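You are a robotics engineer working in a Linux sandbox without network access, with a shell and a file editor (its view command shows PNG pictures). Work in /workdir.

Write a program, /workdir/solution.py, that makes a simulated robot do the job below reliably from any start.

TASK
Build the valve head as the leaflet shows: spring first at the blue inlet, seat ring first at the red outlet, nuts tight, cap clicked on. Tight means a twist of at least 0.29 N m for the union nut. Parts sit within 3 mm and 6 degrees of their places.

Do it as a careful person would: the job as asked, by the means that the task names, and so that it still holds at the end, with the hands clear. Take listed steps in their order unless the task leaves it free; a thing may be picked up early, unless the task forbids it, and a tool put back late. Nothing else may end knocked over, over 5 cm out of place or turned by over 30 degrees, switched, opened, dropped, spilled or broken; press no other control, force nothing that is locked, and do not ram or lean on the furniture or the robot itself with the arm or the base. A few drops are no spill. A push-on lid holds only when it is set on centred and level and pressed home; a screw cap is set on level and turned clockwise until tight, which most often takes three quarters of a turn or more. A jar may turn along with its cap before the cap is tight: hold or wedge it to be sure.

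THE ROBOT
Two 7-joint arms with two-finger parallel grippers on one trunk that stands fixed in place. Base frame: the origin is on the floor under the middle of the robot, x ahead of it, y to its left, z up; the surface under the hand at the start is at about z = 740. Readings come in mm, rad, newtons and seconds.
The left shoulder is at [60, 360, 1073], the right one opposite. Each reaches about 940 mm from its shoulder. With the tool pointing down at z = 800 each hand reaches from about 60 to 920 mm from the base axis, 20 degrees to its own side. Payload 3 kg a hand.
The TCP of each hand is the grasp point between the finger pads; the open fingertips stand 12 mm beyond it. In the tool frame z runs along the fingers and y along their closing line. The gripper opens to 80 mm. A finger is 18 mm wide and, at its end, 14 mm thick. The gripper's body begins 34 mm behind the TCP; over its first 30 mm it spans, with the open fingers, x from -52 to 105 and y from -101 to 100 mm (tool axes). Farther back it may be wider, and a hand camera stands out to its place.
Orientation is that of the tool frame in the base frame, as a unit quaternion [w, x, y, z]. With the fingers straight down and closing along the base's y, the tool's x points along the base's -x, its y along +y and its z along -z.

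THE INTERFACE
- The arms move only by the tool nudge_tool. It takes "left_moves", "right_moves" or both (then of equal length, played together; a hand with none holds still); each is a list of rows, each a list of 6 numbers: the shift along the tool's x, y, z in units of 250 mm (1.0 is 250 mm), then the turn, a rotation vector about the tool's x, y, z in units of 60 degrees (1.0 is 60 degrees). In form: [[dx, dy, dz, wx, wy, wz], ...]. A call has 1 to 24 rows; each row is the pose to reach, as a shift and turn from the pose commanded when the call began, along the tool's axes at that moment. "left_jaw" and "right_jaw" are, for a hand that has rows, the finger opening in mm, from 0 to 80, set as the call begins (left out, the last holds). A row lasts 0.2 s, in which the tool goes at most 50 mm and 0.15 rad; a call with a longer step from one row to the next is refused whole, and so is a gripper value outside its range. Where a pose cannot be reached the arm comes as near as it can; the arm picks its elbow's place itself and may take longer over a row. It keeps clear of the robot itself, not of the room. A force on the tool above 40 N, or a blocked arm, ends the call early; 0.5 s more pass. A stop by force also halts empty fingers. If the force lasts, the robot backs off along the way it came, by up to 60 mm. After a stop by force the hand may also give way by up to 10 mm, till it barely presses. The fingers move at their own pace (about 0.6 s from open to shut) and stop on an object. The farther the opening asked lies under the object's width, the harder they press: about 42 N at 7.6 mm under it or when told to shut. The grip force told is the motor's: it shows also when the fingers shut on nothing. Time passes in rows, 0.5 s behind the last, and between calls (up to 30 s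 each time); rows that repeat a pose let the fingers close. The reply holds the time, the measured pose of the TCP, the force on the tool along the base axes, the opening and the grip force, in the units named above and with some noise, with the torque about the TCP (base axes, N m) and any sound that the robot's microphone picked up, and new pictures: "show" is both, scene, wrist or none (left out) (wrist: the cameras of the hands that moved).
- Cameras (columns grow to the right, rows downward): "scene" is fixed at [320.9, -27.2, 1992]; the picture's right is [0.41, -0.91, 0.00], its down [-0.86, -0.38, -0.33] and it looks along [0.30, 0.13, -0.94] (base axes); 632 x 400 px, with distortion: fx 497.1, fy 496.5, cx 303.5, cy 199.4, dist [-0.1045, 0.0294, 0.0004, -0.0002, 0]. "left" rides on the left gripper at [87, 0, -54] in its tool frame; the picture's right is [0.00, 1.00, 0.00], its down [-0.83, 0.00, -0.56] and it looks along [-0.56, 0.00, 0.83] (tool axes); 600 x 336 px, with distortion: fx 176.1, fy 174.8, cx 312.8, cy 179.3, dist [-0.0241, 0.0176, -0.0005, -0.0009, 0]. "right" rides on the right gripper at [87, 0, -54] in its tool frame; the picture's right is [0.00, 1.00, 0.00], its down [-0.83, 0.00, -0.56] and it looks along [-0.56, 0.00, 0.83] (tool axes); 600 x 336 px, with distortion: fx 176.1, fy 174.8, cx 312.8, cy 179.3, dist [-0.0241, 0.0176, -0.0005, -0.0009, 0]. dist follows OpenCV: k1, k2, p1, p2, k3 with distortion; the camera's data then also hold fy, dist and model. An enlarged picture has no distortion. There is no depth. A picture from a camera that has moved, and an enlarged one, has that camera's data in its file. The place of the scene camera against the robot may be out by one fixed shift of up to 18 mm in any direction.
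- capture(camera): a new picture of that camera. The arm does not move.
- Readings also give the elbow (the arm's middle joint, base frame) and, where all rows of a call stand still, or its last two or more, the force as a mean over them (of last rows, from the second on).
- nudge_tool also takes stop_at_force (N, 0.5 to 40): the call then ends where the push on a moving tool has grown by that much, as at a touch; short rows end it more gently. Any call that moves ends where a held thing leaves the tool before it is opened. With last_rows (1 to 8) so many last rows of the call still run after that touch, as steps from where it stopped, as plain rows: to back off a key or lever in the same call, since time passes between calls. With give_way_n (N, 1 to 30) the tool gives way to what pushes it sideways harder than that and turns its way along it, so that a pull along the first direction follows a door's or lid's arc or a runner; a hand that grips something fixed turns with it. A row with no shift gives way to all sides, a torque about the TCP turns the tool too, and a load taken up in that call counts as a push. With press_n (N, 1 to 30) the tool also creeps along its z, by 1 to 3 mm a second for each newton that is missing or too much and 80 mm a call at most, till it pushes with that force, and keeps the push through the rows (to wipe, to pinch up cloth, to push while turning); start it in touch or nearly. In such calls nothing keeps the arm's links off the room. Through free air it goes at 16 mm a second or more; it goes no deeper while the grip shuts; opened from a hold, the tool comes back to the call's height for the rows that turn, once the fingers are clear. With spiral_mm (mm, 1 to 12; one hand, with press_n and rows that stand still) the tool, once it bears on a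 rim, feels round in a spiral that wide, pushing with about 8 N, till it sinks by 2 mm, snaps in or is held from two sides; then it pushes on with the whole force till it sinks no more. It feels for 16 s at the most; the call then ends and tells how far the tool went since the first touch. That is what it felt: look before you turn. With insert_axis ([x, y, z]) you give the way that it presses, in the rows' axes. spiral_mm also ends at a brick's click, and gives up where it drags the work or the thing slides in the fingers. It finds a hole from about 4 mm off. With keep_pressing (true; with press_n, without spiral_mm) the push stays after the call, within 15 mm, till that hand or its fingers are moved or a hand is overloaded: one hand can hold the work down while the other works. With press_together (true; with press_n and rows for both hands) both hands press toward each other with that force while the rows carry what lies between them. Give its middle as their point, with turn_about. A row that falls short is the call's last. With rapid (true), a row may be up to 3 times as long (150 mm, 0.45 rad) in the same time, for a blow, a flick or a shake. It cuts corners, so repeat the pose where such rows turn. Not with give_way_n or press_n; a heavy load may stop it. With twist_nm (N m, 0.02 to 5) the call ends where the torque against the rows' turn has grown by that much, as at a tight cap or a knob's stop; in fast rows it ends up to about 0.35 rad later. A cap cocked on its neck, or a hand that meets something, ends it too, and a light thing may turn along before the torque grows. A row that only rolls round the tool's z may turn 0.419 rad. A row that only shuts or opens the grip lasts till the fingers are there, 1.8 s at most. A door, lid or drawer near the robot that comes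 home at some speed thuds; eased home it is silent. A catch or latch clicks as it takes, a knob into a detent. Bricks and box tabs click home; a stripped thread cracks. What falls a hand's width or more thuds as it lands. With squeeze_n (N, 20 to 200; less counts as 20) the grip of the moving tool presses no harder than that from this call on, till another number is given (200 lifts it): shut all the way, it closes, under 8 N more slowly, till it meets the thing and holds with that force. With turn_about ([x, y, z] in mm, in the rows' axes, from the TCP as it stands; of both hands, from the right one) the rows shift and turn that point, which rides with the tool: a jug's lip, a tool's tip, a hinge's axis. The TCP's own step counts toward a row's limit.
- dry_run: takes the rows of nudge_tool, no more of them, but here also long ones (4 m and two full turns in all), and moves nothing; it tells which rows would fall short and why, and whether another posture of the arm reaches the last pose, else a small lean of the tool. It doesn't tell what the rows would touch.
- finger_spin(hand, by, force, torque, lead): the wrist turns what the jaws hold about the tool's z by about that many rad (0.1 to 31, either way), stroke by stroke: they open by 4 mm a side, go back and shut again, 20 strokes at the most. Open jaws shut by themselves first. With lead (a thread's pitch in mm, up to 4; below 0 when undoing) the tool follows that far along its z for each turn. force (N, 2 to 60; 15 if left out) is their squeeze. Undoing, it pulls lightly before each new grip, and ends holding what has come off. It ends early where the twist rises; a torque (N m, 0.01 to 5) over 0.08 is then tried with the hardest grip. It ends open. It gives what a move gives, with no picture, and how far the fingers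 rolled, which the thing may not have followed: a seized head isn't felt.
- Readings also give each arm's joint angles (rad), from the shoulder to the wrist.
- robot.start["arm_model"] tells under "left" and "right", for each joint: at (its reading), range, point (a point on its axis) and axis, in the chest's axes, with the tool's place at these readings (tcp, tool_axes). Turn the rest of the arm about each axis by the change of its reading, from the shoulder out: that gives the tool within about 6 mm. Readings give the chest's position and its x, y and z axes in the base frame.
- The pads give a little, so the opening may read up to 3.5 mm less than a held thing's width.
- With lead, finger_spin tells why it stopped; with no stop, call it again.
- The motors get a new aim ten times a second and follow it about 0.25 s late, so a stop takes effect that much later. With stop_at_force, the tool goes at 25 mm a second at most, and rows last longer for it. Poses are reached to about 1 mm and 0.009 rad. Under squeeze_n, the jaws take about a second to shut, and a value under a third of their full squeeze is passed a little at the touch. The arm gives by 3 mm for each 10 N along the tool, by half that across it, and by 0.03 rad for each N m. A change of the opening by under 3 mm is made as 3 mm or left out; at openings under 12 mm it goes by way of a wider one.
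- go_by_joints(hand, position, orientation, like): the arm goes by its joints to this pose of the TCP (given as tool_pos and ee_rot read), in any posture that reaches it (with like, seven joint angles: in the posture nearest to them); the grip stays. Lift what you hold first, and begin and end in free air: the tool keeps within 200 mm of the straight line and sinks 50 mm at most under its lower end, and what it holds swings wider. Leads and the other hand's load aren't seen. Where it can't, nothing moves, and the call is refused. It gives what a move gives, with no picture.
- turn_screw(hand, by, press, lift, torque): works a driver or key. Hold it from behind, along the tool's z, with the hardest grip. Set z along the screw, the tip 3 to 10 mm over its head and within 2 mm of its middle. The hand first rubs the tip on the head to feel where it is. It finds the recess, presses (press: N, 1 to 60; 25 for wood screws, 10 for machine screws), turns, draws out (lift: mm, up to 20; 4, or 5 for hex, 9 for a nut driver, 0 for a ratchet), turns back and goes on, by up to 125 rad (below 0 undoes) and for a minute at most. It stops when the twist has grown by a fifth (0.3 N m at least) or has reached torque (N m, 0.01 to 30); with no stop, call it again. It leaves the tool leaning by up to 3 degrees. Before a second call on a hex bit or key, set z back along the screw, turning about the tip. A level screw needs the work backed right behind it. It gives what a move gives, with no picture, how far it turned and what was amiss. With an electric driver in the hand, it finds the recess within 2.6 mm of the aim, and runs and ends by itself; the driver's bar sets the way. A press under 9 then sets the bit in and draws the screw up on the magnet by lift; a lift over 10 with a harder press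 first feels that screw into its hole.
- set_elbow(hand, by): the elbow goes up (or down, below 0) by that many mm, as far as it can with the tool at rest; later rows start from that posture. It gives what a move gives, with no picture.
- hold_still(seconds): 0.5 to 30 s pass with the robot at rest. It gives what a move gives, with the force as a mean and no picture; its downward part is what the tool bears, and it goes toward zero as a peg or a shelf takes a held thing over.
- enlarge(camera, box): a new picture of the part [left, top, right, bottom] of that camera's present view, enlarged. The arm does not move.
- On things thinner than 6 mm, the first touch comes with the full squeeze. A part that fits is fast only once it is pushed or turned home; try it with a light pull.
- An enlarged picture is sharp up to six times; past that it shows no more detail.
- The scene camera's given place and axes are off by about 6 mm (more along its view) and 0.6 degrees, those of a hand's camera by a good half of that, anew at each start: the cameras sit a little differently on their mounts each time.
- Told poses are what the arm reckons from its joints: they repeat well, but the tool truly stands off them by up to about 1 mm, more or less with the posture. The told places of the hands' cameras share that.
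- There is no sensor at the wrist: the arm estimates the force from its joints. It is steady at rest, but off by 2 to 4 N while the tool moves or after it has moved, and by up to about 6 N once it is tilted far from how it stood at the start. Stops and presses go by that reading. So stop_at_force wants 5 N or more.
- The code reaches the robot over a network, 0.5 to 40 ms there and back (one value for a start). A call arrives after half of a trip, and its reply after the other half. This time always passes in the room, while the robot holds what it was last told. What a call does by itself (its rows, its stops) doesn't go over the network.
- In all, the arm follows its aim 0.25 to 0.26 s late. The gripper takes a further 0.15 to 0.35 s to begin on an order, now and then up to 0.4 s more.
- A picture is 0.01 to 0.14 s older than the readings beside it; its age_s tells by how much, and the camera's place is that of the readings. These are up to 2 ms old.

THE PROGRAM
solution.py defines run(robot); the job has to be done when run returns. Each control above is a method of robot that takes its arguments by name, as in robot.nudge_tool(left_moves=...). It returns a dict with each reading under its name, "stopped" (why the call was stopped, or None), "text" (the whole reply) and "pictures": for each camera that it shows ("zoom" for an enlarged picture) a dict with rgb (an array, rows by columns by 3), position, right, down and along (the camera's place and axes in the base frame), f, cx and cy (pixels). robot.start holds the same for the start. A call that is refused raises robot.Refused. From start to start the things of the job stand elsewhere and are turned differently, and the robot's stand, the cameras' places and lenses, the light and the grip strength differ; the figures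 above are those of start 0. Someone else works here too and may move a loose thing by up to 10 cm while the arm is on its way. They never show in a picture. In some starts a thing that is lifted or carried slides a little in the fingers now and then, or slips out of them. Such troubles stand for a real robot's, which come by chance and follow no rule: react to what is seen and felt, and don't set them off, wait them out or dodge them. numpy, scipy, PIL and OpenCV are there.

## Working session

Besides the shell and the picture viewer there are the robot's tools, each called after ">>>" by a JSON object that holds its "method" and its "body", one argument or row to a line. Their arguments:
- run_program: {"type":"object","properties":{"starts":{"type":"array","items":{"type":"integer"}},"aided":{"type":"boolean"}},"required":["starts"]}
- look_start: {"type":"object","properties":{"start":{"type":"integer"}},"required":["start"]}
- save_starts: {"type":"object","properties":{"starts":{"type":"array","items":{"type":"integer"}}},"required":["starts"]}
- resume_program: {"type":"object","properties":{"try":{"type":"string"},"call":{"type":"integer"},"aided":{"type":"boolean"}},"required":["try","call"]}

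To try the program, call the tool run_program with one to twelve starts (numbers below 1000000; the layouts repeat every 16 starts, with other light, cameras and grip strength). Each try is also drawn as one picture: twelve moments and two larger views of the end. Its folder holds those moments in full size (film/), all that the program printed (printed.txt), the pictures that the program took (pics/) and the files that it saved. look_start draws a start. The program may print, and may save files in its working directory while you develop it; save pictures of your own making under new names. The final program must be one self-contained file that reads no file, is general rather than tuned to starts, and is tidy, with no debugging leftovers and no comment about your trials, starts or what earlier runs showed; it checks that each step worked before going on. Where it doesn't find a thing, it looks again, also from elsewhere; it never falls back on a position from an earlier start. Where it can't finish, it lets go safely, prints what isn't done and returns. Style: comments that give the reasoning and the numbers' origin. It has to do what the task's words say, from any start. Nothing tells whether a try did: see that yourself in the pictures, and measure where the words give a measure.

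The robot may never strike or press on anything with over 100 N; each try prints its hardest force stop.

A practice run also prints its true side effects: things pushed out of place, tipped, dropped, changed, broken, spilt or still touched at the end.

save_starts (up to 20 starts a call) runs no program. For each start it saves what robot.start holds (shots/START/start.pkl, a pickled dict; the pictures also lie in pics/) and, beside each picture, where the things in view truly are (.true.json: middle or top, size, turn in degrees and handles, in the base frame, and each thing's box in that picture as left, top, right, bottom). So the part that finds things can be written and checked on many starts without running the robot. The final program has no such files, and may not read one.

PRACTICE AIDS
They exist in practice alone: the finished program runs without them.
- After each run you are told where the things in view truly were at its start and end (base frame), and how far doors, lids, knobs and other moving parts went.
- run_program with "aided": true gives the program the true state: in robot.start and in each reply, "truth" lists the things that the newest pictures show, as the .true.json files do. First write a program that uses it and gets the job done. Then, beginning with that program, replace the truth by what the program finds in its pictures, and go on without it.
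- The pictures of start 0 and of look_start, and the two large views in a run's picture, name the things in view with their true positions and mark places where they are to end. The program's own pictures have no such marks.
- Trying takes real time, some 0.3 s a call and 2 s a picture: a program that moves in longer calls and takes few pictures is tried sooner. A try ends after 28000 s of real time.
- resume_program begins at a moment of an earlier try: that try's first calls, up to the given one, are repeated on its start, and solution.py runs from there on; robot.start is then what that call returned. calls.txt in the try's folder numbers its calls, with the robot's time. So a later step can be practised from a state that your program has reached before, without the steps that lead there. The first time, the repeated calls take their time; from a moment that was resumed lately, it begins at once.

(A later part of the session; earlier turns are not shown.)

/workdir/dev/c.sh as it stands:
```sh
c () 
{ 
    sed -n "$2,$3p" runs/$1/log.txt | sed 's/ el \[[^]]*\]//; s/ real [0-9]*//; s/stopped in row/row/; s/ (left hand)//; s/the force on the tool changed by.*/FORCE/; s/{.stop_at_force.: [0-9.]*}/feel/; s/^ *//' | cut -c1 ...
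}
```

```bash
cd /workdir; cat src/d_job.py
```

```text
# ---------------------------------------------------------------- the job

# The leaflet's steps, each with the height of the fitted part's middle over the bench (the port's
# floor and the parts' heights added up). The outlet's nut goes on before the inlet's.
Step = collections.namedtuple("Step", "shape colour height")
STEPS = [Step(*step) for step in (
    (SPRING, "blue", 24.5), (RING, "red", 20), (BALL, "blue", 41), (BALL, "red", 33), (RING, "blue", 53),
    (SPRING, "red", 49), (GASKET, "blue", 62), (GASKET, "red", 62), (TAIL, "blue", 86.5), (NOZZLE, "red", 91),
    (NUT, "red", 67), (NUT, "blue", 67), (CAP, "red", 113))]

# tips: the fingertips' height over the part's foot; width: what the gripper reads on it; sink: how
# far the foot goes into the port (the cap: over the nozzle) before it is let go; slack: by how
# much it may stop short of that. The fingers can't follow into a port, so small parts are held
# high up and sunk till the tips reach the rim. The flanges and the nut come to rest 2 mm in.
# A gasket is squashed to 24 mm to get a hold on it, and springs back as it drops into its recess.
Hold = collections.namedtuple("Hold", "tips width sink slack")
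HOLDS = {SPRING: Hold(11, 28.5, 10, 3), RING: Hold(8, 28.5, 8, 2.5), BALL: Hold(7, 20.5, 7, 3),
         GASKET: Hold(0, 24, 0, 2), TAIL: Hold(22, 19.8, 3, 3.8), NOZZLE: Hold(14, 18.2, 3, 3.8),
         NUT: Hold(11, 53, 2.5, 4), CAP: Hold(6, 18.2, 12, 4)}

Grip = collections.namedtuple("Grip", "hand at axes gap")
PITCHES = 0, 10, -10, 15, -15, 20, -20, 25, -25, 32, -32, -40, -48      # a leaning hand reaches farther
LEANS = -48, 25         # the farthest pitches at which the hand can bring its fingertips to the mat
# What the fingertips sweep as they close on a gasket from 45 mm to 24, from the point between them.
STROKE = np.array(list(itertools.product(np.linspace(-9, 9, 13), np.r_[-36.5:-12:11j, 12:36.5:11j], [0])))


class Job:
    def __init__(self, robot):
        self.rig, self.bench = Rig(robot), Bench()
        self.hands = Hand(self.rig, "left"), Hand(self.rig, "right")
        self.hand = None            # the one at work; the other is parked
        self.main = self.hands[0]   # the one that reaches both ports
        self.steps = list(STEPS)    # those still to do
        self.ready = False          # whether the load sits in the fingers as the port needs it
        self.delivered = False      # whether this step's part may be in the port by now
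        self.looks = 0              # how many surveys and hunts have been made
        self.trails = {}            # by shape: where a part was last seen before it went missing
        self.mistaken = []          # what a survey has shown in this step that wasn't there
        self.bad_grips = []         # those that have failed in this step
        self.clearance = 10         # kept under the hand and its load on the way

    # ------------------------------------------------------------ getting about

    def use(self, hand):
        """Park the other arm beside the trunk, and bring this one over the bench."""
        if hand is not self.hand:
            self.park(self.hands[hand is self.hands[0]])
            self.hand = hand
            hand.sweep([(self.lookout(hand), DOWN)] * 2)
            if hand.mat is None:
                view = hand.look(level(hand.at) + UP * self.bench.top, 150)
                hand.mat = np.median(tint(view.rgb)[..., :2], axis=(0, 1))

    def lookout(self, hand):
        """A place over the near half of the bench, higher than anything that stands there."""
        return np.array([520.0, 160.0 * hand.sign, self.bench.top + 280])

    def park(self, hand):
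        if hand is self.hand:
            self.travel(self.lookout(hand), DOWN)
        hand.sweep([(np.array([400.0, 340.0 * hand.sign - 40, self.bench.top + 300]), DOWN)])

    def route(self, at, axes, outline):
        """The poses of the lowest way there, and how high each must be at least.

        Someone may have moved a loose part by 100 mm since it was seen, so the hand keeps over
        it that far round. Where it would swing into a leaflet or a wall, it draws back before it
        turns; only where that doesn't help does it pass closer than 12 mm.
        """
        hand, start, end = self.hand, self.hand.aim, (at, axes)
        back = [(p + 130 * unit(level(self.lookout(hand) - p)), r) for p, r in (start, end)]
        for margin in (12, 6, 0):
            heights, routes = self.bench.heights(margin, astray=90), []
            for corners in ([start, end], [start, back[0], end], [start, back[1], end], [start, *back, end]):
                poses = [start] + [pose for leg in zip(corners, corners[1:]) for pose in hand.line(*leg, 20, 7)]
                floor = np.array([p[2] + self.bench.overlap(heights, hand.placed(p, r, outline)) for p, r in poses])
                floor += self.clearance
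                cost = max(floor.max(), start[0][2], at[2], self.bench.top + 165) + 10 * len(corners)
                routes.append((cost, poses, floor))
            _, poses, floor = min(routes, key=lambda route: route[0])
            if floor.max() < self.bench.top + 320 + self.clearance:
                return poses, floor
        raise Mishap("a wall or a leaflet is in the hand's way")

    def travel(self, at, axes, jaw=None):
        """Go there with room to spare all round, ending higher if need be. A load is carried low."""
        hand, start = self.hand, self.hand.aim
        poses, floor = self.route(at, axes, hand.outline(jaw))
        last = max(at[2], floor[-1])
        floor = ndimage.maximum_filter1d(floor, 3)
        floor[[0, -1]] = np.maximum(floor[[0, -1]], [start[0][2], last])
        if hand.load:
            floor = ndimage.grey_closing(floor, 7, mode="nearest")
        else:
            floor = np.maximum(floor, [p[2] for p, _ in poses])
            floor = np.minimum(np.maximum.accumulate(floor), np.maximum.accumulate(floor[::-1])[::-1])
        way = [(level(p) + UP * z, r) for (p, r), z in zip(poses, floor)]
        # The arm lags by a quarter of a second; repeated poses keep it from cutting the corners.
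        arrived = ((floor[0] < start[0][2] + 2 or hand.move(*way[0], step=25))
                   and hand.sweep([*way[1:], way[-1], *[(level(at) + UP * last, axes)] * 2]))
        self.check_grip()
        if not arrived:
            if self.clearance > 10:
                hand.unwind(self.lookout(hand))
            self.clearance = min(self.clearance + 20, 50)
            raise Mishap("the arm was stopped on its way")
        if jaw is not None:
            hand.open(jaw)

    def attains(self, at, axes):
        """Whether the working hand can get to that pose, well clear of leaflets and walls."""
        return self.hand.reaches(at, axes) and self.bench.overlap(self.bench.fence, self.hand.placed(at, axes)) < 0

    def view(self, target, axes, distance, slant, radius):
        self.travel(viewpoint(target, axes, distance, slant), axes)
        return self.hand.look(target, radius)

    # ------------------------------------------------------------ getting to know the bench

    def survey(self):
        """Overlapping pictures of all that this arm can reach, the last row leaning to see farther.
        Each survey is taken from places a little aside from those of the one before."""
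        views, aside = [], -30 * abs(toward(50 * self.looks) - EX) * [0.8, self.hand.sign, 0]
        self.looks += 1
        for row, (x, pitch) in enumerate(((440, 0), (570, 0), (700, 0), (810, 22))):
            for y in (360 if row else 310, 160, -30)[::(-1) ** row]:
                target = np.array([x, y * self.hand.sign, self.bench.top]) + aside
                axes = posture(0, pitch)
                if self.bench.overlap(self.bench.fence, self.hand.placed(viewpoint(target, axes, 346, 15), axes)) < 40:
                    views.append(self.view(target, axes, 346, 15, 150))
        self.bench.surveys[self.hand] = views
        self.bench.chart()
        return views

    def take_stock(self, views):
        self.bench.take_stock(views, [step.shape for step in self.steps], self.mistaken)

    def begin(self):
        """Find the body, calibrate the camera on it, touch it for its height, and list the parts."""
        bench = self.bench
        for hand in self.hands:
            self.use(hand)
            views = self.survey()
            if bench.find_body(views):
                break
        else:
            raise Mishap("the valve body is nowhere to be seen")
        port, sights = self.sight_port()
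        self.calibrate(port, sights, 4.0)
        self.touch(port)
        self.calibrate(port, sights, 0.15)
        for view in views:
            view.correct(hand.mount)
        bench.chart()
        bench.find_body(views)
        self.take_stock(views)
        self.main = next((hand for hand in self.hands if all(
            hand.reaches(stack[0].at + 45 * UP, posture(0)) for stack in bench.stacks.values())), hand)

    def landmark(self, stack):
        """What shows best where a port is: its rim, or the nut that covers that."""
        return next((thing for thing in stack if thing.shape is NUT), stack[0])

    def sight_port(self):
        """Pictures of the nearer port from all sides, from near and far, and with the tool leaning."""
        hand = self.hand
        mark = min(map(self.landmark, self.bench.stacks.values()), key=lambda thing: norm(thing.at - hand.shoulder))
        sights = []
        for yaw, pitch, distance, slant in ((0, 0, 230, 20), (0, 0, 130, 8), (70, 0, 140, 35), (0, 20, 150, 25),
                                            (0, -20, 150, 42), (-70, 0, 140, 35), (0, 0, 140, 35)):
            axes = posture(heading(mark.at - hand.shoulder) + yaw, pitch)
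            if self.attains(viewpoint(mark.top, axes, distance, slant), axes):
                sights.append(self.view(mark.top, axes, distance, slant, 42))
        return mark, sights

    def calibrate(self, mark, sights, height_doubt):
        """Find the camera's error on its mount that makes all the sights agree on the mark's top."""
        hand = self.hand
        for _ in range(2):
            seen = []
            for view in sights:
                view.correct(hand.mount)
                others, ray = self.bench.neighbours(mark), unit(mark.top - view.eye)
                match = refine(search(mark, [view], 14, others), [view], shifts(4 * ray), others)
                if match.score > 0.45:
                    seen.append((view, (match.top - view.eye) @ view.axes))
            if len(seen) < 4:
                raise Mishap("the port doesn't show well enough to calibrate the camera")

            def errors(x):
                # Doubts: the mount as told; a sight 0.25 mm across the ray and 1 mm along it.
                errors = [x[:3] / 3.5, x[3:6] / 0.35, [(x[8] - mark.top[2]) / height_doubt]]
                for view, own in seen:
                    view.correct(x[:6])
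                    error = (x[6:] - view.eye) @ view.axes - own
                    errors.append((error - 0.75 * (error @ unit(own)) * unit(own)) / 0.25)
                return np.concatenate(errors)

            x = least_squares(errors, np.r_[hand.mount, mark.top], loss="soft_l1", f_scale=2).x
            hand.mount, hand.calibrated = x[:6], True
            stack = next(stack for stack in self.bench.stacks.values() if mark in stack)
            self.bench.shift(stack, (x[6:] - mark.top) * [1, 1, height_doubt > 1])

    def touch(self, port):
        """Set both fingertips on the port's rim: a picture tells heights less well than that."""
        hand, axes = self.hand, self.hand.aim[1]
        self.travel(port.top + UP * (TIP + 10), axes, jaw=27)
        if hand.feel(port.top + UP * (TIP - 8), step=1.5, force=6):
            raise Mishap("the fingertips found no rim on the port")
        self.bench.top = hand.at[2] - TIP - PORT.height
        for stack in self.bench.stacks.values():
            stack[0].at[2] = self.bench.top + PORT.height / 2

    def employ(self, hand):
        """Take up work with that hand, calibrating its camera the first time."""
        self.use(hand)
        if not hand.calibrated:
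            self.calibrate(*self.sight_port(), 0.15)

    def hunt(self, shape, near, reach):
        """Look at a place from three sides for a part that may have fallen over, or onto something."""
        hand, target = self.hand, level(near) + UP * (self.bench.top + 20)
        self.looks += 1
        bearing = heading(target - hand.shoulder) + 25 * (self.looks % 3 - 1)
        sides = ((60, 0, 25), (0, 0, 2), (-60, 0, 25), (0, 0, 42), (-30, 0, 42), (30, 0, 42),
                 (0, 22, 20), (-25, 18, 40), (25, 18, 40), (0, 25, 42))
        poses = [(posture(bearing + yaw, pitch), distance, slant)
                 for distance in (150 + 1.5 * reach, 290) for yaw, pitch, slant in sides]
        poses = [pose for pose in poses if self.attains(viewpoint(target, *pose), pose[0])][:3]
        views = [self.view(target, *pose, reach + 30) for pose in poses]
        thing = self.bench.identify(shape, target, reach, views) if len(views) > 1 else None
        if thing:
            thing = self.bench.standing(shape, thing.at) if self.bench.stands(thing) else thing
            thing.certain = True
            self.bench.note(thing)
        return thing

    def doubt(self, thing):
        """Look for a listed part anew from close by."""
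        self.bench.loose.remove(thing)
        if not self.hunt(thing.shape, thing.at, 24):
            self.forget(thing.shape, thing.at)
            self.mistaken.append(thing)

    def locate(self, shape):
        """The nearest part of that shape. If none is listed, survey the bench again, then hunt at what
        is new on the mat, where the part went missing and round the body; then the same with the other arm."""
        bench = self.bench
        for hand in (None, self.main, *self.hands[::-1], *self.hands[::-1]):
            if hand:
                self.employ(hand)
                views = self.survey()
                self.take_stock(views)
                ports = [stack[0].at for stack in bench.stacks.values()]
                trail = self.trails.get(shape, ports[0])
                places = [(at, 28) for at in sorted(bench.strays(views), key=lambda at: norm(at - trail))[:3]]
                places += [(at, 58) for at in sorted(ports, key=lambda at: norm(at - trail))]
                places += [(trail, 50)] * all(norm(level(at - trail)) > 40 for at in ports)
                for near, reach in places:
                    if bench.listed(shape) or self.hunt(shape, near, reach):
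                        break
            if bench.listed(shape):
                return min(bench.listed(shape), key=lambda thing: norm(thing.at - self.hand.at))
        raise Failure(f"no {shape.name} is to be seen")

    def forget(self, shape, at):
        """A part has gone missing there: strike all of its shape off the list, so that they are sought anew."""
< truncated lines 271-558 >
...ircle(r, 0, 30)[0] for r in np.arange(3, radius, 4)])
        points = points[view.unhidden(points, [self.hand.held])]
        return len(points) == 0 or view.sample(view.paint("mat"), points[None]).mean() > 0.8

    def set_down(self):
        """Stand the load upright on free mat, where the main hand can take it from straight above.

        One that had fallen over is turned up as far as the hand can lean, and tips the last 35
        degrees by itself. If that isn't enough, it is laid where the hand can lean both ways."""
        hand, bench, shape = self.hand, self.bench, self.steps[0].shape
        self.travel(hand.aim[0] + 15 * UP, hand.aim[1])
        self.check_load()
        tilts = {pitch: angle(posture(0, pitch) @ hand.load.axis, UP) for pitch in range(-62, 36)
                 if self.rise(posture(0, pitch)) + (HULL @ posture(0, pitch)[2]).min() > 1.5}
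        least = min(tilts.values())
        wanted = 95 if 35 < least < 90 else 0
        # Leaning by more than 52 degrees is hard on the arm's reach, and is left for when much is gained.
        pitch = min(tilts, key=lambda pitch: (tilts[pitch] - wanted) ** 2 / 60 + max(-52 - pitch, 0))
        places = itertools.islice(self.free_places(pitch, LEANS if least > 35 else ()), 4)
        at, axes = next((pose for spot, pose, upright in places if self.vacant(spot, upright)), (None, None))
        if at is None:
            self.take_stock(self.survey())
            raise Mishap("there is no free place on the mat")
        self.travel(at + 25 * UP, axes)
        hand.feel(at + 6 * UP, step=5)
        hand.feel(at - 0.3 * UP, step=3, force=6)
        self.check_grip()
        if hand.at[2] > at[2] + 12:
            raise Mishap(f"the {shape.name} met something above the mat")
        held = hand.held
        self.release()
        bench.note(Thing(shape, held.at, held.axes) if least > 35 else bench.standing(shape, held.foot))

    def release(self):
        hand = self.hand
        gap = 46 if hand.load.shape is OVAL else hand.gap + 9
        hand.load = None
        hand.open(gap)
        hand.move(hand.aim[0] + 14 * UP, step=5)

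    # ------------------------------------------------------------ fitting

    def window(self, colour):
        """The yaws, clockwise, at which the gripper's bar stays 30 degrees clear of the other port:
        if they are within reach, those with the camera on the side away from it."""
        port, other = (self.bench.stacks[c][0].at for c in sorted(self.bench.stacks, key=lambda c: c != colour))
        return max(([yaw for yaw in heading(other - port) + flip + np.arange(60, -61, -10)
                     if self.main.reaches(port + 50 * UP, posture(yaw))] for flip in (0, 180)),
                   key=lambda yaws: min(len(yaws), 11))

    def align(self, colour):
        """Put the port's place right from a picture, and return the point where the next part enters."""
        stack = self.bench.stacks[colour]
        mark = self.landmark(stack)
        view = self.hand.look(mark.top, 45)
        others = self.bench.neighbours(mark) + [self.hand.held] * bool(self.hand.load)
        match = refine(search(mark, [view], 14, others), [view], (), others)
        if match.score < 0.45:
            self.bench.find_body(self.survey())
            raise Mishap(f"the {colour} port is no longer where it was")
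        self.bench.shift(stack, match.at - mark.at)
        if not (self.hand.load and self.hand.load.shape is CAP):
            return stack[0].top
        nozzle = next(thing for thing in stack if thing.shape is NOZZLE)
        return refine(nozzle, [view], turns(EX, EY), [mark, self.hand.held]).top

    def insert(self, shape, colour):
        """Sink the load into the port; it is let go only if it went in."""
        hand, stack, yaws = self.hand, self.bench.stacks[colour], self.window(colour)
        axes = posture(yaws[0] if shape is NUT else yaws[len(yaws) // 2])
        highest = max(thing.top[2] for thing in stack)

        def tcp(foot):
            return foot - axes @ hand.load.foot

        def check():
            self.check_grip()
            self.check_load()
            if not self.ready:
                raise Mishap(f"the {shape.name} has slid in the fingers")

        self.travel(tcp(level(stack[0].at) + UP * max(stack[0].top[2] + 42, highest + 22)), axes)
        check()
        mouth = self.align(colour)
        above = tcp(level(mouth) + UP * (highest + 3))
        goal = tcp(mouth - UP * HOLDS[shape].sink)
        goal[2] = max(goal[2], stack[0].top[2] + TIP + 0.3)
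        hand.move(level(above) + UP * hand.aim[0][2], axes)
        if hand.feel(above, step=5):
            hand.settle(above, axes)
            check()
            self.delivered = True
            if shape is NUT and hand.feel(tcp(mouth + 3 * UP), step=3):
                hand.settle(tcp(mouth + 3 * UP), axes)
            # A chamfer may stop the first push while it draws the part to the middle.
            for _ in range(2):
                if hand.at[2] - goal[2] > 0.8:
                    hand.feel(level(hand.aim[0]) + UP * goal[2], step=2, force=6, trust=0)
        self.check_grip()
        if hand.at[2] - goal[2] > HOLDS[shape].slack:
            raise Mishap(f"the {shape.name} did not go into the {colour} port")
        if shape is GASKET:
            hand.settle(goal, axes)
        self.release()

    def screw(self, colour):
        """Run the nut down in strokes, then tighten it in small steps with the twist read at rest.

        The thread (2 mm pitch) runs freely for three turns, and the twist then grows by about
        0.06 N m a degree. The reading scatters by 0.1 N m about a zero that a stroke with open
        fingers shows, so 0.5 is asked for where 0.29 is needed. A weak grip slips instead, with a
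        mean twist of 0.25 and twice that at each of the nut's 16 flutes: then it has to pass some.
        Bearing down keeps the body from turning along.
        """
        hand, yaws, turned, slowly = self.hand, self.window(colour), 0.0, False
        # Any lower, and the gripper's bar would stand on the nozzle.
        at = self.bench.stacks[colour][0].top + UP * 19.6
        self.travel(at + 40 * UP, posture(yaws[0]), jaw=64)
        hand.feel(at)
        idle, twists = [], [0.0] * 20
        for yaw in yaws[1:]:
            hand.move(at, posture(yaw), turn_step=3)
            idle.append(hand.read("torque")[2])
        while turned < 6 * 360:
            yaw = yaws[0]
            hand.move(at, posture(yaw), jaw=64)
            hand.settle(at, posture(yaw), 0.6)
            hand.shut(60)
            if abs(hand.gap - HOLDS[NUT].width) > 2.5:
                raise Mishap(f"the fingers did not close on the {colour} nut")
            middle, tight = hand.aim[0], False
            while yaw > yaws[-1] + 1 and not tight:
                slowly |= turned + yaw - yaws[-1] > 2.75 * 360
                step = 3 if twists[-1] > 0.15 else 7 if slowly else yaw - yaws[-1]
                yaw, turned = yaw - step, turned + step
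                if slowly:
                    hand.move(middle - 4 * UP, posture(yaw), turn_step=3, trust=0)
                    twists.append(hand.read("torque")[2] - np.mean(idle))
                    tight = np.mean(twists[-2:]) > 0.5 or np.mean(twists[-20:]) > 0.18
                elif not hand.move(middle - UP * step / 180, posture(yaw), trust=0, twist_nm=0.5):
                    slowly = True
                    break
            hand.move(hand.at, hand.axes, trust=0)      # ease off before the fingers open
            hand.open(64)
            if tight:
                hand.move(at + 40 * UP, step=10)
                return
        raise Mishap(f"the {colour} nut does not get tight")

    def click(self, cap):
        """Press the cap home with the shut fingertips; it takes about 11 N, and the arm gives 0.4 mm a newton."""
        hand, axes = self.hand, self.hand.aim[1]
        self.travel(cap.top + UP * (TIP + 12), axes)
        hand.open(0)
        hand.feel(cap.top + UP * (TIP - 3), step=2, force=6)
        at = hand.at
        for depth in (7, 10, 13):
            hand.move(at - UP * depth, step=1.5, trust=0)
            if "snap" in self.rig.heard:
                break
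        hand.move(at + UP * 15, step=4, trust=0)
        if "snap" not in self.rig.heard:
            raise Mishap("the cap did not click")

    def due(self, step):
        """The part where the leaflet wants it."""
        return Thing(step.shape, level(self.bench.stacks[step.colour][0].at) + UP * (self.bench.top + step.height))

    def inspect(self, step, raised=(0,), turned=0):
        """The part as a picture shows it at its place, or by one of the `raised` heights over that.
        The port's place is put right from the same picture. Parts in the port are seen from above."""
        stack, yaws = self.bench.stacks[step.colour], self.window(step.colour)
        inside = self.due(step).top[2] < stack[0].top[2]
        poses = [(posture(yaws[len(yaws) // 2] + turned + more), 125, 4 if inside else 30)
                 for more in (0, 45, -45, 90, -90, 135, -135, 180)]
        target = stack[0].top if inside else self.due(step).at
        pose = next((p for p in poses if self.attains(viewpoint(target, *p), p[0])), poses[0])
        view = self.view(target, *pose, 38)
        if inside:
            port = refine(search(stack[0], [view], 4), [view])
            self.bench.shift(stack, (port.at - stack[0].at) * (port.score > 0.45))
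        freedoms = [] if inside else shifts(2 * UP) + turns(3 * EX, 3 * EY)
        matches = [search(Thing(step.shape, self.due(step).at + UP * height), [view], 5, stack) for height in raised]
        return max((refine(match, [view], freedoms, stack) for match in matches),
                   key=lambda match: match.score - 0.004 * match.at[2])

    def prod(self, step):
        """Push down a spring or ring that hangs in the bore, with one finger in and one outside.
        The finger widens toward its root, and fits down to 22 mm under the rim."""
        port, yaws = self.bench.stacks[step.colour][0], self.window(step.colour)
        axes = posture(yaws[len(yaws) // 2])
        over = port.top + 19.5 * axes[:, 1] + UP * (TIP + 5)
        self.travel(over + 10 * UP, axes, jaw=22)
        self.hand.settle(over, axes)
        self.hand.feel(level(over) + UP * (TIP + max(self.due(step).top[2], port.top[2] - 22)), step=3)
        self.hand.move(over, step=5)

    def centre(self, gasket, colour):
        """Push a gasket that rides on the rim into its recess, by closing to its width just over the rim."""
        hand, port = self.hand, self.bench.stacks[colour][0]
        at = port.top + UP * (TIP + 0.8)
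        options = [posture(yaw) for yaw in range(-180, 180, 10) if hand.reaches(at, posture(yaw))]
        axes = max(options, key=lambda axes: abs(axes[:, 1] @ (gasket.at - port.at)))
        self.travel(at + 10 * UP, axes, jaw=56)
        hand.feel(at, step=2)
        hand.settle(at, axes)
        hand.open(34)
        hand.open(46)
        hand.move(at + 14 * UP, step=5)

    def confirm(self, step):
        """See that the part lies in the port as it should, and help it there if it doesn't."""
        shape, colour, _ = step
        port = self.bench.stacks[colour][0]
        raised = {SPRING: (0, 10, 20, 30, 40), RING: (0, 10, 20, 30, 40), NUT: (0, 6)}.get(shape, (0,))
        raised = [height for height in raised if self.due(step).foot[2] + height < port.top[2] + 2 or not height]
        # A gasket that stays within 2.5 mm of the middle is over its recess, and the flange presses it in.
        for turned, allowed in ((0, 1.2), (60, 1.6), (-60, 2.5), (0, 2.5)):
            seen = self.inspect(step, raised, turned)
            off = seen.at - self.due(step).at
            if seen.score < 0.4:
                continue
            if shape in (SPRING, RING) and off[2] > 15:
                self.prod(step)
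            elif shape is GASKET and norm(off) > allowed:
                self.centre(seen, colour)
            elif shape.colour not in ("metal", "yellow") or (seen.tilt < 3 and norm(level(seen.foot - port.at)) < 2.2):
                return
        self.delivered = False
        if seen.score > 0.4 and shape in (TAIL, NOZZLE, NUT, CAP):
            self.bench.note(seen)
            raise Mishap(f"the {shape.name} sits askew on the {colour} port")
        if seen.score > 0.4:
            raise Failure(f"the {shape.name} is stuck in the {colour} port")
        self.forget(shape, port.top)
        raise Mishap(f"the {shape.name} is not in the {colour} port")

    def fit(self, step):
        """One step of the leaflet, with fresh attempts for as long as they may help."""
        shape, colour, _ = step
        self.bad_grips, self.mistaken, self.rig.heard, self.clearance, self.delivered = [], [], "", 10, False
        for _ in range(24):
            try:
                if not (self.hand.load or self.delivered):
                    self.pick(shape)
                if self.hand.load:
                    self.delivered = False
                    if not self.ready:
                        self.set_down()
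                        continue
                    self.insert(shape, colour)
                self.confirm(step)
                if shape is NUT:
                    self.screw(colour)
                    if self.inspect(step, (0, 6)).at[2] > self.due(step).at[2] + 3:
                        raise Failure(f"the {colour} nut has jammed on its way down")
                if shape is CAP:
                    self.click(self.due(step))
                    self.confirm(step)
                self.bench.stacks[colour].append(self.due(step))
                return
            except Mishap as mishap:
                print(f"Trying again: {mishap}.")
        raise Failure(f"the {shape.name} could not be fitted to the {colour} port")

    def attempt(self, action, times):
        """Do that, trying again after a mishap; False if it never went well."""
        for _ in range(times):
            try:
                action()
                return True
            except Mishap as mishap:
                print(f"Trying again: {mishap}.")
        return False

    def withdraw(self):
        """Put down what is still held, and take the hand away."""
        if self.hand.load:
            self.set_down()
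        self.park(self.hand)

    def run(self):
        try:
            if not self.attempt(self.begin, 3):
                raise Failure("the work could not be begun")
            while self.steps:
                self.fit(self.steps[0])
                self.steps.pop(0)
            print("The valve head is built.")
        except Failure as failure:
            print(f"Giving up: {failure}. Not done:",
                  ", ".join(f"{shape.name} at the {colour} port" for shape, colour, _ in self.steps))
        self.attempt(self.withdraw, 3)


def run(robot):
    Job(robot).run()
```

```bash
cd /workdir; sed -n 268,562p src/d_job.py
```

```text
    def forget(self, shape, at):
        """A part has gone missing there: strike all of its shape off the list, so that they are sought anew."""
        self.trails[shape] = at
        self.bench.loose = [thing for thing in self.bench.loose if thing.shape is not shape]

    # ------------------------------------------------------------ picking up

    def grip_at(self, hand, thing, axes):
        """The grip with these axes, and a cost for what it lacks."""
        shape = thing.shape
        if thing.tilt > 50:
            # One that has fallen over is taken round its middle (the nozzle where it is still
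            # thick), or as little higher as keeps the fingertips off the ground.
            at, y = thing.foot + min(shape.height / 2, 23) * thing.axis, axes[:, 1]
            gap = max(HOLDS[shape].width + 12, 2 * shape.radius + 6)
            swept = at + np.vstack([fingers(gap), fingers(HOLDS[shape].width)]) @ axes.T
            rise = max((self.bench.ground(swept, 3) - swept[:, 2]).max() + 1.5, 0) / (1 - y[2] ** 2)
            return Grip(hand, at + rise * (UP - y * y[2]), axes, gap), 3 * max(rise - 7, 0) ** 2 + 20 * abs(y[2])
        if shape is not GASKET:
            at = thing.foot + HOLDS[shape].tips * thing.axis - TIP * axes[:, 2]
            askew = abs(axes[2, 1]) * (thing.tilt <= 3)     # then one finger comes lower than the other
            return Grip(hand, at + 10 * askew * UP, axes, HOLDS[shape].width + 22), 200 * askew
        # A gasket is 4 mm thick, and pops out from under fingertips that take in less than 3 of them
        # on its lower side. Rails and cups stand in their way, so places a little aside are tried too.
        aside = np.array(list(itertools.product(range(-7, 8), range(-4, 5, 2), [0])))
        tips = thing.at + aside @ axes.T
        swept = tips[:, None] + STROKE @ axes.T
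        droop = shape.radius * abs(thing.axis @ axes[:, 1])
        depth = np.minimum((swept[..., 2] - self.bench.ground(swept, 1.2)).min(1) - 0.4, droop + 3)
        tips -= depth[:, None] * UP
        costs = (6 * np.maximum(droop + 2.5 - depth, 0) ** 2 + 1.5 * droop + 0.7 * abs(aside[:, 1])
                 + (((thing.at - tips) @ axes[:, 0]) / 4) ** 4)
        return Grip(hand, tips[costs.argmin()] - TIP * axes[:, 2], axes, 45), costs.min()

    @staticmethod
    def postures(thing):
        """The tool's axes worth trying. A part that lies is taken across its axis, if need be from
        a little aside. If it leans, the closing line leans with it, as far as there is room for that.
        A tall one that stands may be taken with the closing line aslant, to reach into a narrow corner."""
        if 50 < thing.tilt < 130:
            return [turn(roll * thing.axis) @ posture(heading(thing.axis) + flip, pitch)
                    for roll, flip, pitch in itertools.product(range(-24, 25, 8), (0, 180), PITCHES)]
        level_ones = [posture(yaw, pitch) for pitch, yaw in itertools.product(PITCHES, range(-180, 180, 10))]
        if thing.tilt > 3:
            return [turn_onto(axes[:, 1], unit(axes[:, 1] - share * thing.axis * (thing.axis @ axes[:, 1]))) @ axes
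                    for axes, share in itertools.product(level_ones, (0, 0.6, 1))]
        slants = (0, 15, -15, 25, -25) if thing.shape in (TAIL, NOZZLE) else (0,)
        return [axes @ turn(slant * EX) for axes, slant in itertools.product(level_ones, slants)]

    def plan(self, thing):
        """The best grip: within reach, with room round the hand, and if it can be, ready to insert."""
        bench = self.bench
        solid = [bench.heights(margin, 0, thing) for margin in (2, 6, 10, 16)]
        unknown = bench.heights(6, 70, thing)
        options = []
        for hand, axes in itertools.product(self.hands, self.postures(thing)):
            at = thing.at - 8 * axes[:, 2]
            if hand.reaches(at, axes) and hand.reaches(at + 70 * UP, axes) and abs(axes[2, 1]) < 0.6:
                direct = angle(axes[:, 2], -UP) < 0.5 and hand is self.main and thing.tilt < 6
                cost = 8 * (not direct) + 8 * (hand is not self.main) + 7 * (hand is not self.hand)
                cost += 0.2 * angle(axes[:, 2], -UP) + 0.012 * norm(turn_of(axes @ hand.axes.T))
                cost += 0.006 * abs(hand.split(at, axes)[0])
                cost += 6 * sum(norm(turn_of(axes @ bad.axes.T)) < 25 for bad in self.bad_grips)
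                # The tilt that is left when the hand has leant as far as it can to stand the part up.
                left = min(angle(posture(0, lean) @ axes.T @ thing.axis, UP) for lean in (*LEANS, 0))
                cost += 0.7 * max(left - 24, 0)
                options.append((cost, hand, axes))
        best = 200, None        # a grip that lacks more would hardly take hold
        for cost, hand, axes in sorted(options, key=lambda option: option[0]):
            if cost >= best[0]:
                break
            grip, lack = self.grip_at(hand, thing, axes)
            points = hand.placed(grip.at, axes, np.vstack([HULL, fingers(grip.gap)]) - UP)
            met = [bench.overlap(heights, points) > 0 for heights in (*solid, unknown)]
            eye = grip.at + 55 * UP + axes @ CAMERA
            hidden = bench.overlap(solid[1], np.linspace(thing.at, eye, 30)[3:]) > 0
            cost += lack + np.dot(met, (np.inf if met[0] else 0, 12, 4, 2, 3)) + 5 * hidden
            best = min(best, (cost, grip), key=lambda option: option[0])
        if best[1] is None:
            (self.shove if thing.certain else self.doubt)(thing)
            raise Mishap(f"there was no room to take the {thing.shape.name}")
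        return best[1]

    def shove(self, thing):
        """Push a part by 30 to 80 mm with the shut fingers, the way that leaves it the most room."""
        bench, tool, tips = self.bench, np.vstack([HULL, fingers(0)]), fingers(0)[fingers(0)[:, 2] == TIP]
        narrow, wide, room = bench.heights(0, 0, thing), bench.heights(2, 0, thing), bench.room(thing)
        skin = thing.placed(thing.shape.outline(300 * UP)[0])
        options = []
        for hand, bearing, yaw, pitch, aside in itertools.product(self.hands, range(0, 360, 15), range(0, 360, 90),
                                                                  (0, 20, -20, -35), (0, 8, -8)):
            way, axes = toward(bearing), posture(bearing + yaw, pitch)
            pads = (tips - TIP * UP) @ axes.T
            behind = ((skin - thing.at) @ way).min() - (pads @ way).max() - 5
            start = (thing.at + behind * way + aside * np.cross(UP, way) - TIP * axes[:, 2]
                     - UP * (pads[:, 2].min() + thing.extent[1] / 2))
            if not hand.reaches(start + 40 * UP, axes):
                continue
            steps, points = np.outer(np.arange(0, 81, 10), way), hand.placed(start, axes, tool)
            rises = np.maximum.accumulate([max(bench.overlap(wide, points + step) + 1, 0) for step in steps])
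            low = rises < 0.8 * thing.extent[1]
            if low.sum() > 3 and hand.reaches(start + steps[low][-1], axes):
                step, rise, path = steps[low][-1], rises[low][-1], skin + steps[low, None]
                cost = (600 * (narrow[bench.cell(path)] > path[..., 2] + 4).mean() + abs(pitch) / 4 + abs(aside)
                        + rise - min(room[bench.cell(thing.at + step)], 60) + 10 * (hand is not self.hand)
                        + 30 * sum(norm(level(bad.at - start)) < 20 for bad in self.bad_grips))
                options.append((cost, Grip(hand, start + rise * UP, axes, 0), step))
        if not options:
            raise Failure(f"the {thing.shape.name} lies where the fingers can't get at it")
        _, push, step = min(options, key=lambda option: option[0])
        self.bad_grips.append(push)
        self.employ(push.hand)
        self.travel(push.at + 40 * UP, push.axes, jaw=0)
        if self.hand.feel(push.at, step=3):
            self.hand.feel(push.at + step, step=3)
            self.hand.move(self.hand.aim[0] - 4 * unit(step))
        self.forget(thing.shape, thing.at + step)

    def examine(self, thing):
        """Look at a loose part from close by and put its place right."""
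        hand, bench, shape, others = self.hand, self.bench, thing.shape, self.bench.neighbours(thing)
        views = [hand.look(thing.at, thing.extent[0] + 22)]
        if shape is not GASKET and bench.stands(thing):
            match = refine(search(thing, views, 14, others), views, (), others)
        else:
            # It may lean on something, at a height that only a second look from the side can tell.
            guesses = [thing] + [Thing(shape, thing.at, axes) for axes in lies(shape)[:7] if shape is GASKET]
            match = max((search(guess, views, 14, others) for guess in guesses), key=lambda match: match.score)
            leans = turns(*6 * match.axes.T[:2]) * (shape is not BALL)
            freedoms = leans + shifts(4 * unit(match.at - views[0].eye))
            match = refine(match, views, freedoms, others)
            if match.score > 0.4:
                axes = [posture(heading(-hand.axes[:, 0]) + yaw, pitch)
                        for pitch in (0, 20, -30) for yaw in (-50, 50, -90, 90, 0, -135, 135, 180)]
                poses = [(viewpoint(match.at, r, 145, slant), r) for r in axes for slant in (33, 44)]
                pose = next((pose for pose in poses if self.attains(*pose) and angle(
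                    pose[0] + pose[1] @ CAMERA - match.at, views[0].eye - match.at) > 24), None)
                if pose:
                    self.travel(*pose)
                    views.append(hand.look(match.at, match.extent[0] + 22))
                match = refine(match, views, freedoms, others)
            if shape is GASKET:
                # Where that has it within 2 mm of resting on something, it does rest there.
                underside = match.placed(np.vstack([circle(r, -2, 48)[0] for r in (12.5, 15, 17.5)]))
                afloat = (underside[:, 2] - bench.ground(underside, 0)).min()
                if abs(afloat) < 2:
                    match.at[2] -= afloat
                    match = refine(match, views, turns(EX, EY), others)
        likely = match.score > 0.5 and colour_share(match, views[0], others) > 0.25
        if not (likely or thing.certain and match.score > 0.35):
            self.bad_grips.append(Grip(hand, *hand.aim, hand.gap))
            self.doubt(thing)
            raise Mishap(f"the {shape.name} is not where and as it was thought to be")
        thing.at, thing.axes = match.at, match.axes

    def pick(self, shape):
        thing = self.locate(shape)
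        grip = self.plan(thing)
        for _ in range(3):
            self.employ(grip.hand)
            self.travel(grip.at + 55 * UP, grip.axes, jaw=grip.gap)
            self.examine(thing)
            before, grip = grip, self.plan(thing)
            if grip.hand is before.hand:
                break
        hand, bench = self.hand, self.bench
        if shape is GASKET or norm(turn_of(grip.axes @ before.axes.T)) > 1 or norm(grip.at - before.at) > 8:
            # Look once more from this very posture, in which the arm's small errors cancel.
            self.travel(grip.at + 40 * UP, grip.axes, jaw=grip.gap)
            view, others = hand.look(thing.at, thing.extent[0] + 22), bench.neighbours(thing)
            match = refine(search(thing, [view], 4, others), [view], (), others)
            thing.at, thing.axes = match.at, match.axes
            if shape is GASKET and bench.rack and RACK.relief(bench.rack.own(thing.at), 25) > 0:
                bench.rack = refine(bench.rack, [view], (), [thing])
            grip = self.grip_at(hand, thing, grip.axes)[0]
        self.bad_grips.append(grip)
        hand.move(level(grip.at) + UP * hand.aim[0][2], grip.axes)
        if hand.feel(grip.at + 10 * UP, step=5):
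            hand.settle(grip.at + 10 * UP, grip.axes, 0.6 if shape is GASKET else 1.0)
            if hand.feel(grip.at, step=2, force=6) and shape is GASKET:
                hand.settle(grip.at, grip.axes, 0.5)
        if hand.at[2] - grip.at[2] > (1.9 if shape is GASKET else 3):
            self.forget(shape, thing.at)
            raise Mishap(f"the fingers met something above the {shape.name}")
        self.close_on(thing, grip)
        self.bad_grips.pop()

    def squash(self, grip):
        """Close on a gasket, which takes 3 N. If it takes more, a finger has met the rack: then try
        a little higher. With a cup or a rail's end in its hole, the gasket doesn't give till it is
        lifted off that, which has to be done bit by bit or it pops out. Tells whether it had to be."""
        hand = self.hand
        for _ in range(3):
            at = hand.at
            hand.play([hand.aim] * 2, trust=0, jaw=HOLDS[GASKET].width, squeeze_n=20)
            if hand.read("grip_force") < 6 and norm(hand.at - at) < 1.5:
                return False
            if abs(hand.gap - 34.8) < 1:
                for _ in range(20):
                    if hand.gap > 27:
                        hand.move(hand.aim[0] + 0.5 * UP, trust=0)
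                return True
            hand.open(grip.gap)
            hand.settle(at + 0.9 * UP, grip.axes, 0.4)
        raise Mishap("the rack is in the way of the fingers")

    def close_on(self, thing, grip):
        """Shut the fingers, and note how the part sits in them while its height is still known."""
        hand, shape, others = self.hand, thing.shape, self.bench.neighbours(thing)
        lifted = self.squash(grip) if shape is GASKET else hand.shut(20)
        if abs(hand.gap - HOLDS[shape].width) > 2.2 or hand.read("grip_force") < 1:
            hand.open(grip.gap)
            raise Mishap(f"the fingers did not close on the {shape.name} as they should")
        self.bench.loose.remove(thing)
        # The fingers centre it and square it up along their closing line.
        y = hand.axes[:, 1]
        at, axis = thing.at + y * ((hand.at - thing.at) @ y), unit(thing.axis - y * (thing.axis @ y))
        view = hand.look(at, thing.extent[0] + 12)
        if shape is GASKET:
            held, freedoms = Thing(OVAL, at, np.c_[np.cross(y, axis), y, axis]), turns(5 * y)
        else:
            held, freedoms = Thing(shape, at, turn_onto(thing.axis, axis) @ thing.axes), ()
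        hand.held = refine(search(held, [view], 3, others), [view], freedoms, others)
        hand.load_gap = hand.gap
        self.ready = (hand is self.main and angle(hand.axes[:, 2], -UP) < 2 and hand.held.tilt < 6
                      and (not lifted if shape is GASKET else self.bench.stands(thing)))

    def check_grip(self):
        """Notice a part that has shifted or slipped out. Close to its port, it may well have fallen in."""
        hand = self.hand
        self.ready &= hand.gap > hand.load_gap - 2.5
        if hand.load and (hand.gap < 5 or hand.read("grip_force") < 0.8):
            step, hand.load = self.steps[0], None
            self.forget(step.shape, hand.at)
            self.delivered = norm(level(hand.at - self.due(step).at)) < 50
            raise Mishap(f"the {step.shape.name} slipped out of the fingers")

    def check_load(self):
        """See how the part sits in the fingers now. One picture can't tell a slide along the
        fingers from one across them, so a part that has slid is no longer ready for the port."""
        hand, held = self.hand, self.hand.held
        view = hand.look(held.at, held.extent[0] + 14)
        y = hand.axes[:, 1]
        plane = unit(np.cross(y, held.at - view.eye)), 0.3 * y
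        freedoms = turns(5 * y) * (held.shape is not BALL)
        match = refine(search(held, [view], 7, plane=plane, spun=False), [view], freedoms, plane=plane)
        lean = angle(match.axis, -hand.axes[:, 2]) - 5 * (held.shape in (SPRING, OVAL))     # these show it less well
        if abs((match.at - held.at) @ plane[0]) > (3 if held.shape is BALL else 1.1) or lean > 3.5:
            hand.held, self.ready = match, False
        else:
            hand.held = Thing(held.shape, held.at + y * ((match.at - held.at) @ y) / 2, held.axes)

    def rise(self, axes):
        """How high the TCP is when the load rests on the mat, or the fingertips are just off it."""
        load = self.hand.load
        lowest = Thing(load.shape, axes @ load.at, axes @ load.axes)
        return max(lowest.extent[1] - lowest.at[2], 1.2 - (fingers(60) @ axes[2]).min())

    def free_places(self, pitch, leans):
        """Bare places on the mat that the main hand reaches, the best first. With each come the pose
        that sets the load down there and the axes to look from; there is also room for the `leans`."""
        hand, bench, room = self.hand, self.bench, self.bench.room()
        ports = np.mean([stack[0].at for stack in bench.stacks.values()], axis=0)
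        # Nearer is better, but not at the cost of room for the fingers and, by the ports, the hand.
        costs = (bench.distance(hand.at) + 6 * np.maximum(55 - room, 0) + 6 * np.maximum(140 - bench.distance(ports), 0)
                 + 1e4 * ((bench.distance(self.main.shoulder) > 740) | (room < 30)))
        heights, outline = bench.heights(14, 0), np.vstack([HULL, fingers(60)])
        # The hand is to turn little, and to point away from the shoulder if it leans.
        outward = unit(level(hand.at - hand.shoulder))
        yaws = sorted(range(-180, 180, 10),
                      key=lambda yaw: -toward(yaw + 90) @ hand.axes[:, 1] - 2 * posture(yaw, pitch)[:, 2] @ outward)
        for _ in range(150):
            spot = np.r_[bench.places.reshape(-1, 2)[costs.argmin()], bench.top]
            costs[bench.distance(spot) < 20] = np.inf
            for yaw in yaws:
                axes, upright = posture(yaw, pitch), posture(yaw, max(pitch, 0))
                poses = [(spot - level(axes @ hand.load.at) + self.rise(axes) * UP, axes),
                         (viewpoint(spot, upright, 130, 28), upright),
                         *((spot + 17 * UP, posture(yaw, lean)) for lean in leans)]
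                if all(hand.reaches(*pose) and bench.overlap(heights, hand.placed(*pose, outline)) < 1
                       for pose in poses):
                    yield spot, poses[0], upright
                    costs[bench.distance(spot) < 60] = np.inf
                    break

    def vacant(self, spot, axes):
        """Whether a fresh picture shows bare mat round the spot."""
        radius = self.hand.held.extent[0] + 12
        view = self.view(spot, axes, 130, 28, radius + 10)
        points = np.vstack([spot + circle(r, 0, 30)[0] for r in np.arange(3, radius, 4)])
        points = points[view.unhidden(points, [self.hand.held])]
        return len(points) == 0 or view.sample(view.paint("mat"), points[None]).mean() > 0.8

    def set_down(self):
```

```bash
cd /workdir; diff src_v6/d_job.py src/d_job.py | head -220
```

```text
228,230c228,231
<         poses = [(posture(bearing + yaw, pitch), 150 + 1.5 * reach, slant) for yaw, pitch, slant in (
<             (60, 0, 25), (0, 0, 2), (-60, 0, 25), (0, 0, 42), (-30, 0, 42), (30, 0, 42),
<             (0, 22, 20), (-25, 18, 40), (25, 18, 40), (0, 25, 42))]
---
>         sides = ((60, 0, 25), (0, 0, 2), (-60, 0, 25), (0, 0, 42), (-30, 0, 42), (30, 0, 42),
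>                  (0, 22, 20), (-25, 18, 40), (25, 18, 40), (0, 25, 42))
>         poses = [(posture(bearing + yaw, pitch), distance, slant)
>                  for distance in (150 + 1.5 * reach, 290) for yaw, pitch, slant in sides]
288c289,290
<             return Grip(hand, at, axes, HOLDS[shape].width + 22), 0
---
>             askew = abs(axes[2, 1]) * (thing.tilt <= 3)     # then one finger comes lower than the other
>             return Grip(hand, at + 10 * askew * UP, axes, HOLDS[shape].width + 22), 200 * askew
304c306,307
<         a little aside. If it leans, the closing line leans with it, as far as there is room for that."""
---
>         a little aside. If it leans, the closing line leans with it, as far as there is room for that.
>         A tall one that stands may be taken with the closing line aslant, to reach into a narrow corner."""
308,310c311,316
<         lines = [(yaw, toward(yaw + 90)) for yaw in range(-180, 180, 10)]
<         return [turn_onto(y, unit(y - share * thing.axis * (thing.axis @ y))) @ posture(yaw, pitch)
<                 for pitch, (yaw, y), share in itertools.product(PITCHES, lines, (0, 0.6, 1)[:1 + 2 * (thing.tilt > 3)])]
---
>         level_ones = [posture(yaw, pitch) for pitch, yaw in itertools.product(PITCHES, range(-180, 180, 10))]
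>         if thing.tilt > 3:
>             return [turn_onto(axes[:, 1], unit(axes[:, 1] - share * thing.axis * (thing.axis @ axes[:, 1]))) @ axes
>                     for axes, share in itertools.product(level_ones, (0, 0.6, 1))]
>         slants = (0, 15, -15, 25, -25) if thing.shape in (TAIL, NOZZLE) else (0,)
>         return [axes @ turn(slant * EX) for axes, slant in itertools.product(level_ones, slants)]
452,453c458,459
<         a little higher. With a cup or a rail's end in its hole, the gasket can't give at all, and
<         gives suddenly once it is lifted off that; so it is drawn aside as it comes off, and let go."""
---
>         a little higher. With a cup or a rail's end in its hole, the gasket doesn't give till it is
>         lifted off that, which has to be done bit by bit or it pops out. Tells whether it had to be."""
459c465
<                 return
---
>                 return False
461,465c467,470
<                 steps = ((0, 5), (0, 8), (12, 12), (30, 14), (40, 14))
<                 hand.play([(hand.aim[0] - back * EX + up * UP, grip.axes) for back, up in steps])
<                 hand.open(grip.gap)
<                 self.forget(GASKET, hand.at)
<                 raise Mishap("the gasket had to be unhooked from the rack")
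---
>                 for _ in range(20):
>                     if hand.gap > 27:
>                         hand.move(hand.aim[0] + 0.5 * UP, trust=0)
>                 return True
473,476c478
<         if shape is GASKET:
<             self.squash(grip)
<         else:
<             hand.shut(20)
---
>         lifted = self.squash(grip) if shape is GASKET else hand.shut(20)
492c494
<                       and (shape is GASKET or self.bench.stands(thing)))
---
>                       and (not lifted if shape is GASKET else self.bench.stands(thing)))
495c497
<         """Notice a part that has slipped out. Close to its port, it may well have fallen in."""
---
>         """Notice a part that has shifted or slipped out. Close to its port, it may well have fallen in."""
497c499,500
<         if hand.load and (hand.gap < hand.load_gap - 2.5 or hand.read("grip_force") < 0.8):
---
>         self.ready &= hand.gap > hand.load_gap - 2.5
>         if hand.load and (hand.gap < 5 or hand.read("grip_force") < 0.8):
664,665c667,670
<         0.045 N m a degree. The reading is off by up to 0.2 N m, so when it shows the nut tight,
<         6 degrees more make sure of that. Bearing down keeps the body from turning along.
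---
>         0.06 N m a degree. The reading scatters by 0.1 N m about a zero that a stroke with open
>         fingers shows, so 0.5 is asked for where 0.29 is needed. A weak grip slips instead, with a
>         mean twist of 0.25 and twice that at each of the nut's 16 flutes: then it has to pass some.
>         Bearing down keeps the body from turning along.
672c677,681
<         while turned < 5.5 * 360:
---
>         idle, twists = [], [0.0] * 20
>         for yaw in yaws[1:]:
>             hand.move(at, posture(yaw), turn_step=3)
>             idle.append(hand.read("torque")[2])
>         while turned < 6 * 360:
682c691
<                 step = 10 if slowly else yaw - yaws[-1]
---
>                 step = 3 if twists[-1] > 0.15 else 7 if slowly else yaw - yaws[-1]
686,688c695,696
<                     if hand.read("torque")[2] > 0.35:
<                         hand.move(middle - 4 * UP, posture(yaw - 6), turn_step=2, trust=0)
<                         yaw, tight = yaw - 6, hand.read("torque")[2] > 0.35
---
>                     twists.append(hand.read("torque")[2] - np.mean(idle))
>                     tight = np.mean(twists[-2:]) > 0.5 or np.mean(twists[-20:]) > 0.18
```

```bash
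cd /workdir; . dev/c.sh; grep -n "PRINT\|^> " runs/051_start43/log.txt | head -70; ls runs/051_start43 runs/051_start43/pics | head -30
```

```text
1:> begin [] call 0 real 0
8:> survey [] call 7 real 3
70:> touch [] call 72 real 36
94:> fit ['spring blue'] call 75 real 54
95:> pick ['spring'] call 75 real 54
96:> locate ['spring'] call 75 real 54
97:> plan [] call 75 real 54
104:> examine [] call 80 real 60
106:> plan [] call 81 real 61
111:> close_on [] call 84 real 64
115:> insert ['spring', 'blue'] call 86 real 66
132:> confirm ['spring blue'] call 100 real 74
133:> inspect ['spring blue'] call 100 real 74
141:> fit ['seat ring red'] call 102 real 76
142:> pick ['seat ring'] call 102 real 76
143:> locate ['seat ring'] call 102 real 76
144:> plan [] call 102 real 76
149:> examine [] call 105 real 80
151:> doubt [] call 106 real 81
152:> hunt ['seat ring'] call 106 real 81
179:PRINT Trying again: the seat ring is not where and as it was thought to be.
180:> pick ['seat ring'] call 117 real 87
181:> locate ['seat ring'] call 117 real 87
182:> survey [] call 117 real 87
215:> plan [] call 160 real 112
220:> examine [] call 163 real 115
222:> plan [] call 164 real 116
227:> close_on [] call 167 real 118
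231:> insert ['seat ring', 'red'] call 169 real 119
246:> confirm ['seat ring red'] call 181 real 127
247:> inspect ['seat ring red'] call 181 real 127
255:> fit ['ball blue'] call 183 real 129
256:> pick ['ball'] call 183 real 129
257:> locate ['ball'] call 183 real 129
258:> plan [] call 183 real 129
262:> examine [] call 185 real 131
264:> plan [] call 186 real 132
269:> close_on [] call 189 real 134
273:> insert ['ball', 'blue'] call 191 real 135
287:> confirm ['ball blue'] call 202 real 141
288:> inspect ['ball blue'] call 202 real 141
292:> fit ['ball red'] call 204 real 143
293:> pick ['ball'] call 204 real 143
294:> locate ['ball'] call 204 real 143
295:> plan [] call 204 real 143
304:> examine [] call 210 real 146
306:> plan [] call 211 real 146
311:> close_on [] call 214 real 149
315:> set_down [] call 216 real 150
330:> pick ['ball'] call 228 real 156
331:> locate ['ball'] call 228 real 156
332:> plan [] call 228 real 156
338:> examine [] call 232 real 159
340:> plan [] call 233 real 160
345:> close_on [] call 236 real 162
349:> insert ['ball', 'red'] call 238 real 163
364:> confirm ['ball red'] call 250 real 170
365:> inspect ['ball red'] call 250 real 170
369:> fit ['seat ring blue'] call 252 real 171
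370:> pick ['seat ring'] call 252 real 171
371:> locate ['seat ring'] call 252 real 171
372:> plan [] call 252 real 171
377:> examine [] call 255 real 173
379:> plan [] call 256 real 174
384:> close_on [] call 259 real 176
388:> insert ['seat ring', 'blue'] call 261 real 177
402:> confirm ['seat ring blue'] call 272 real 184
403:> inspect ['seat ring blue'] call 272 real 184
409:> fit ['spring red'] call 274 real 186
410:> pick ['spring'] call 274 real 186
runs/051_start43:
calls.txt
film
film.png
hunts.pkl
log.txt
map.png
pics
printed.txt
rec.pkl
sheet0.jpg
sheet1.jpg
sheet2.jpg
sheet3.jpg
sheet4.jpg
sheet5.jpg
sheet6.jpg
sheet7.jpg
solution.py

runs/051_start43/pics:
000_left.json
000_left.png
000_right.json
000_right.png
000_scene.json
000_scene.png
008_zoom.json
008_zoom.png
014_zoom.json
```

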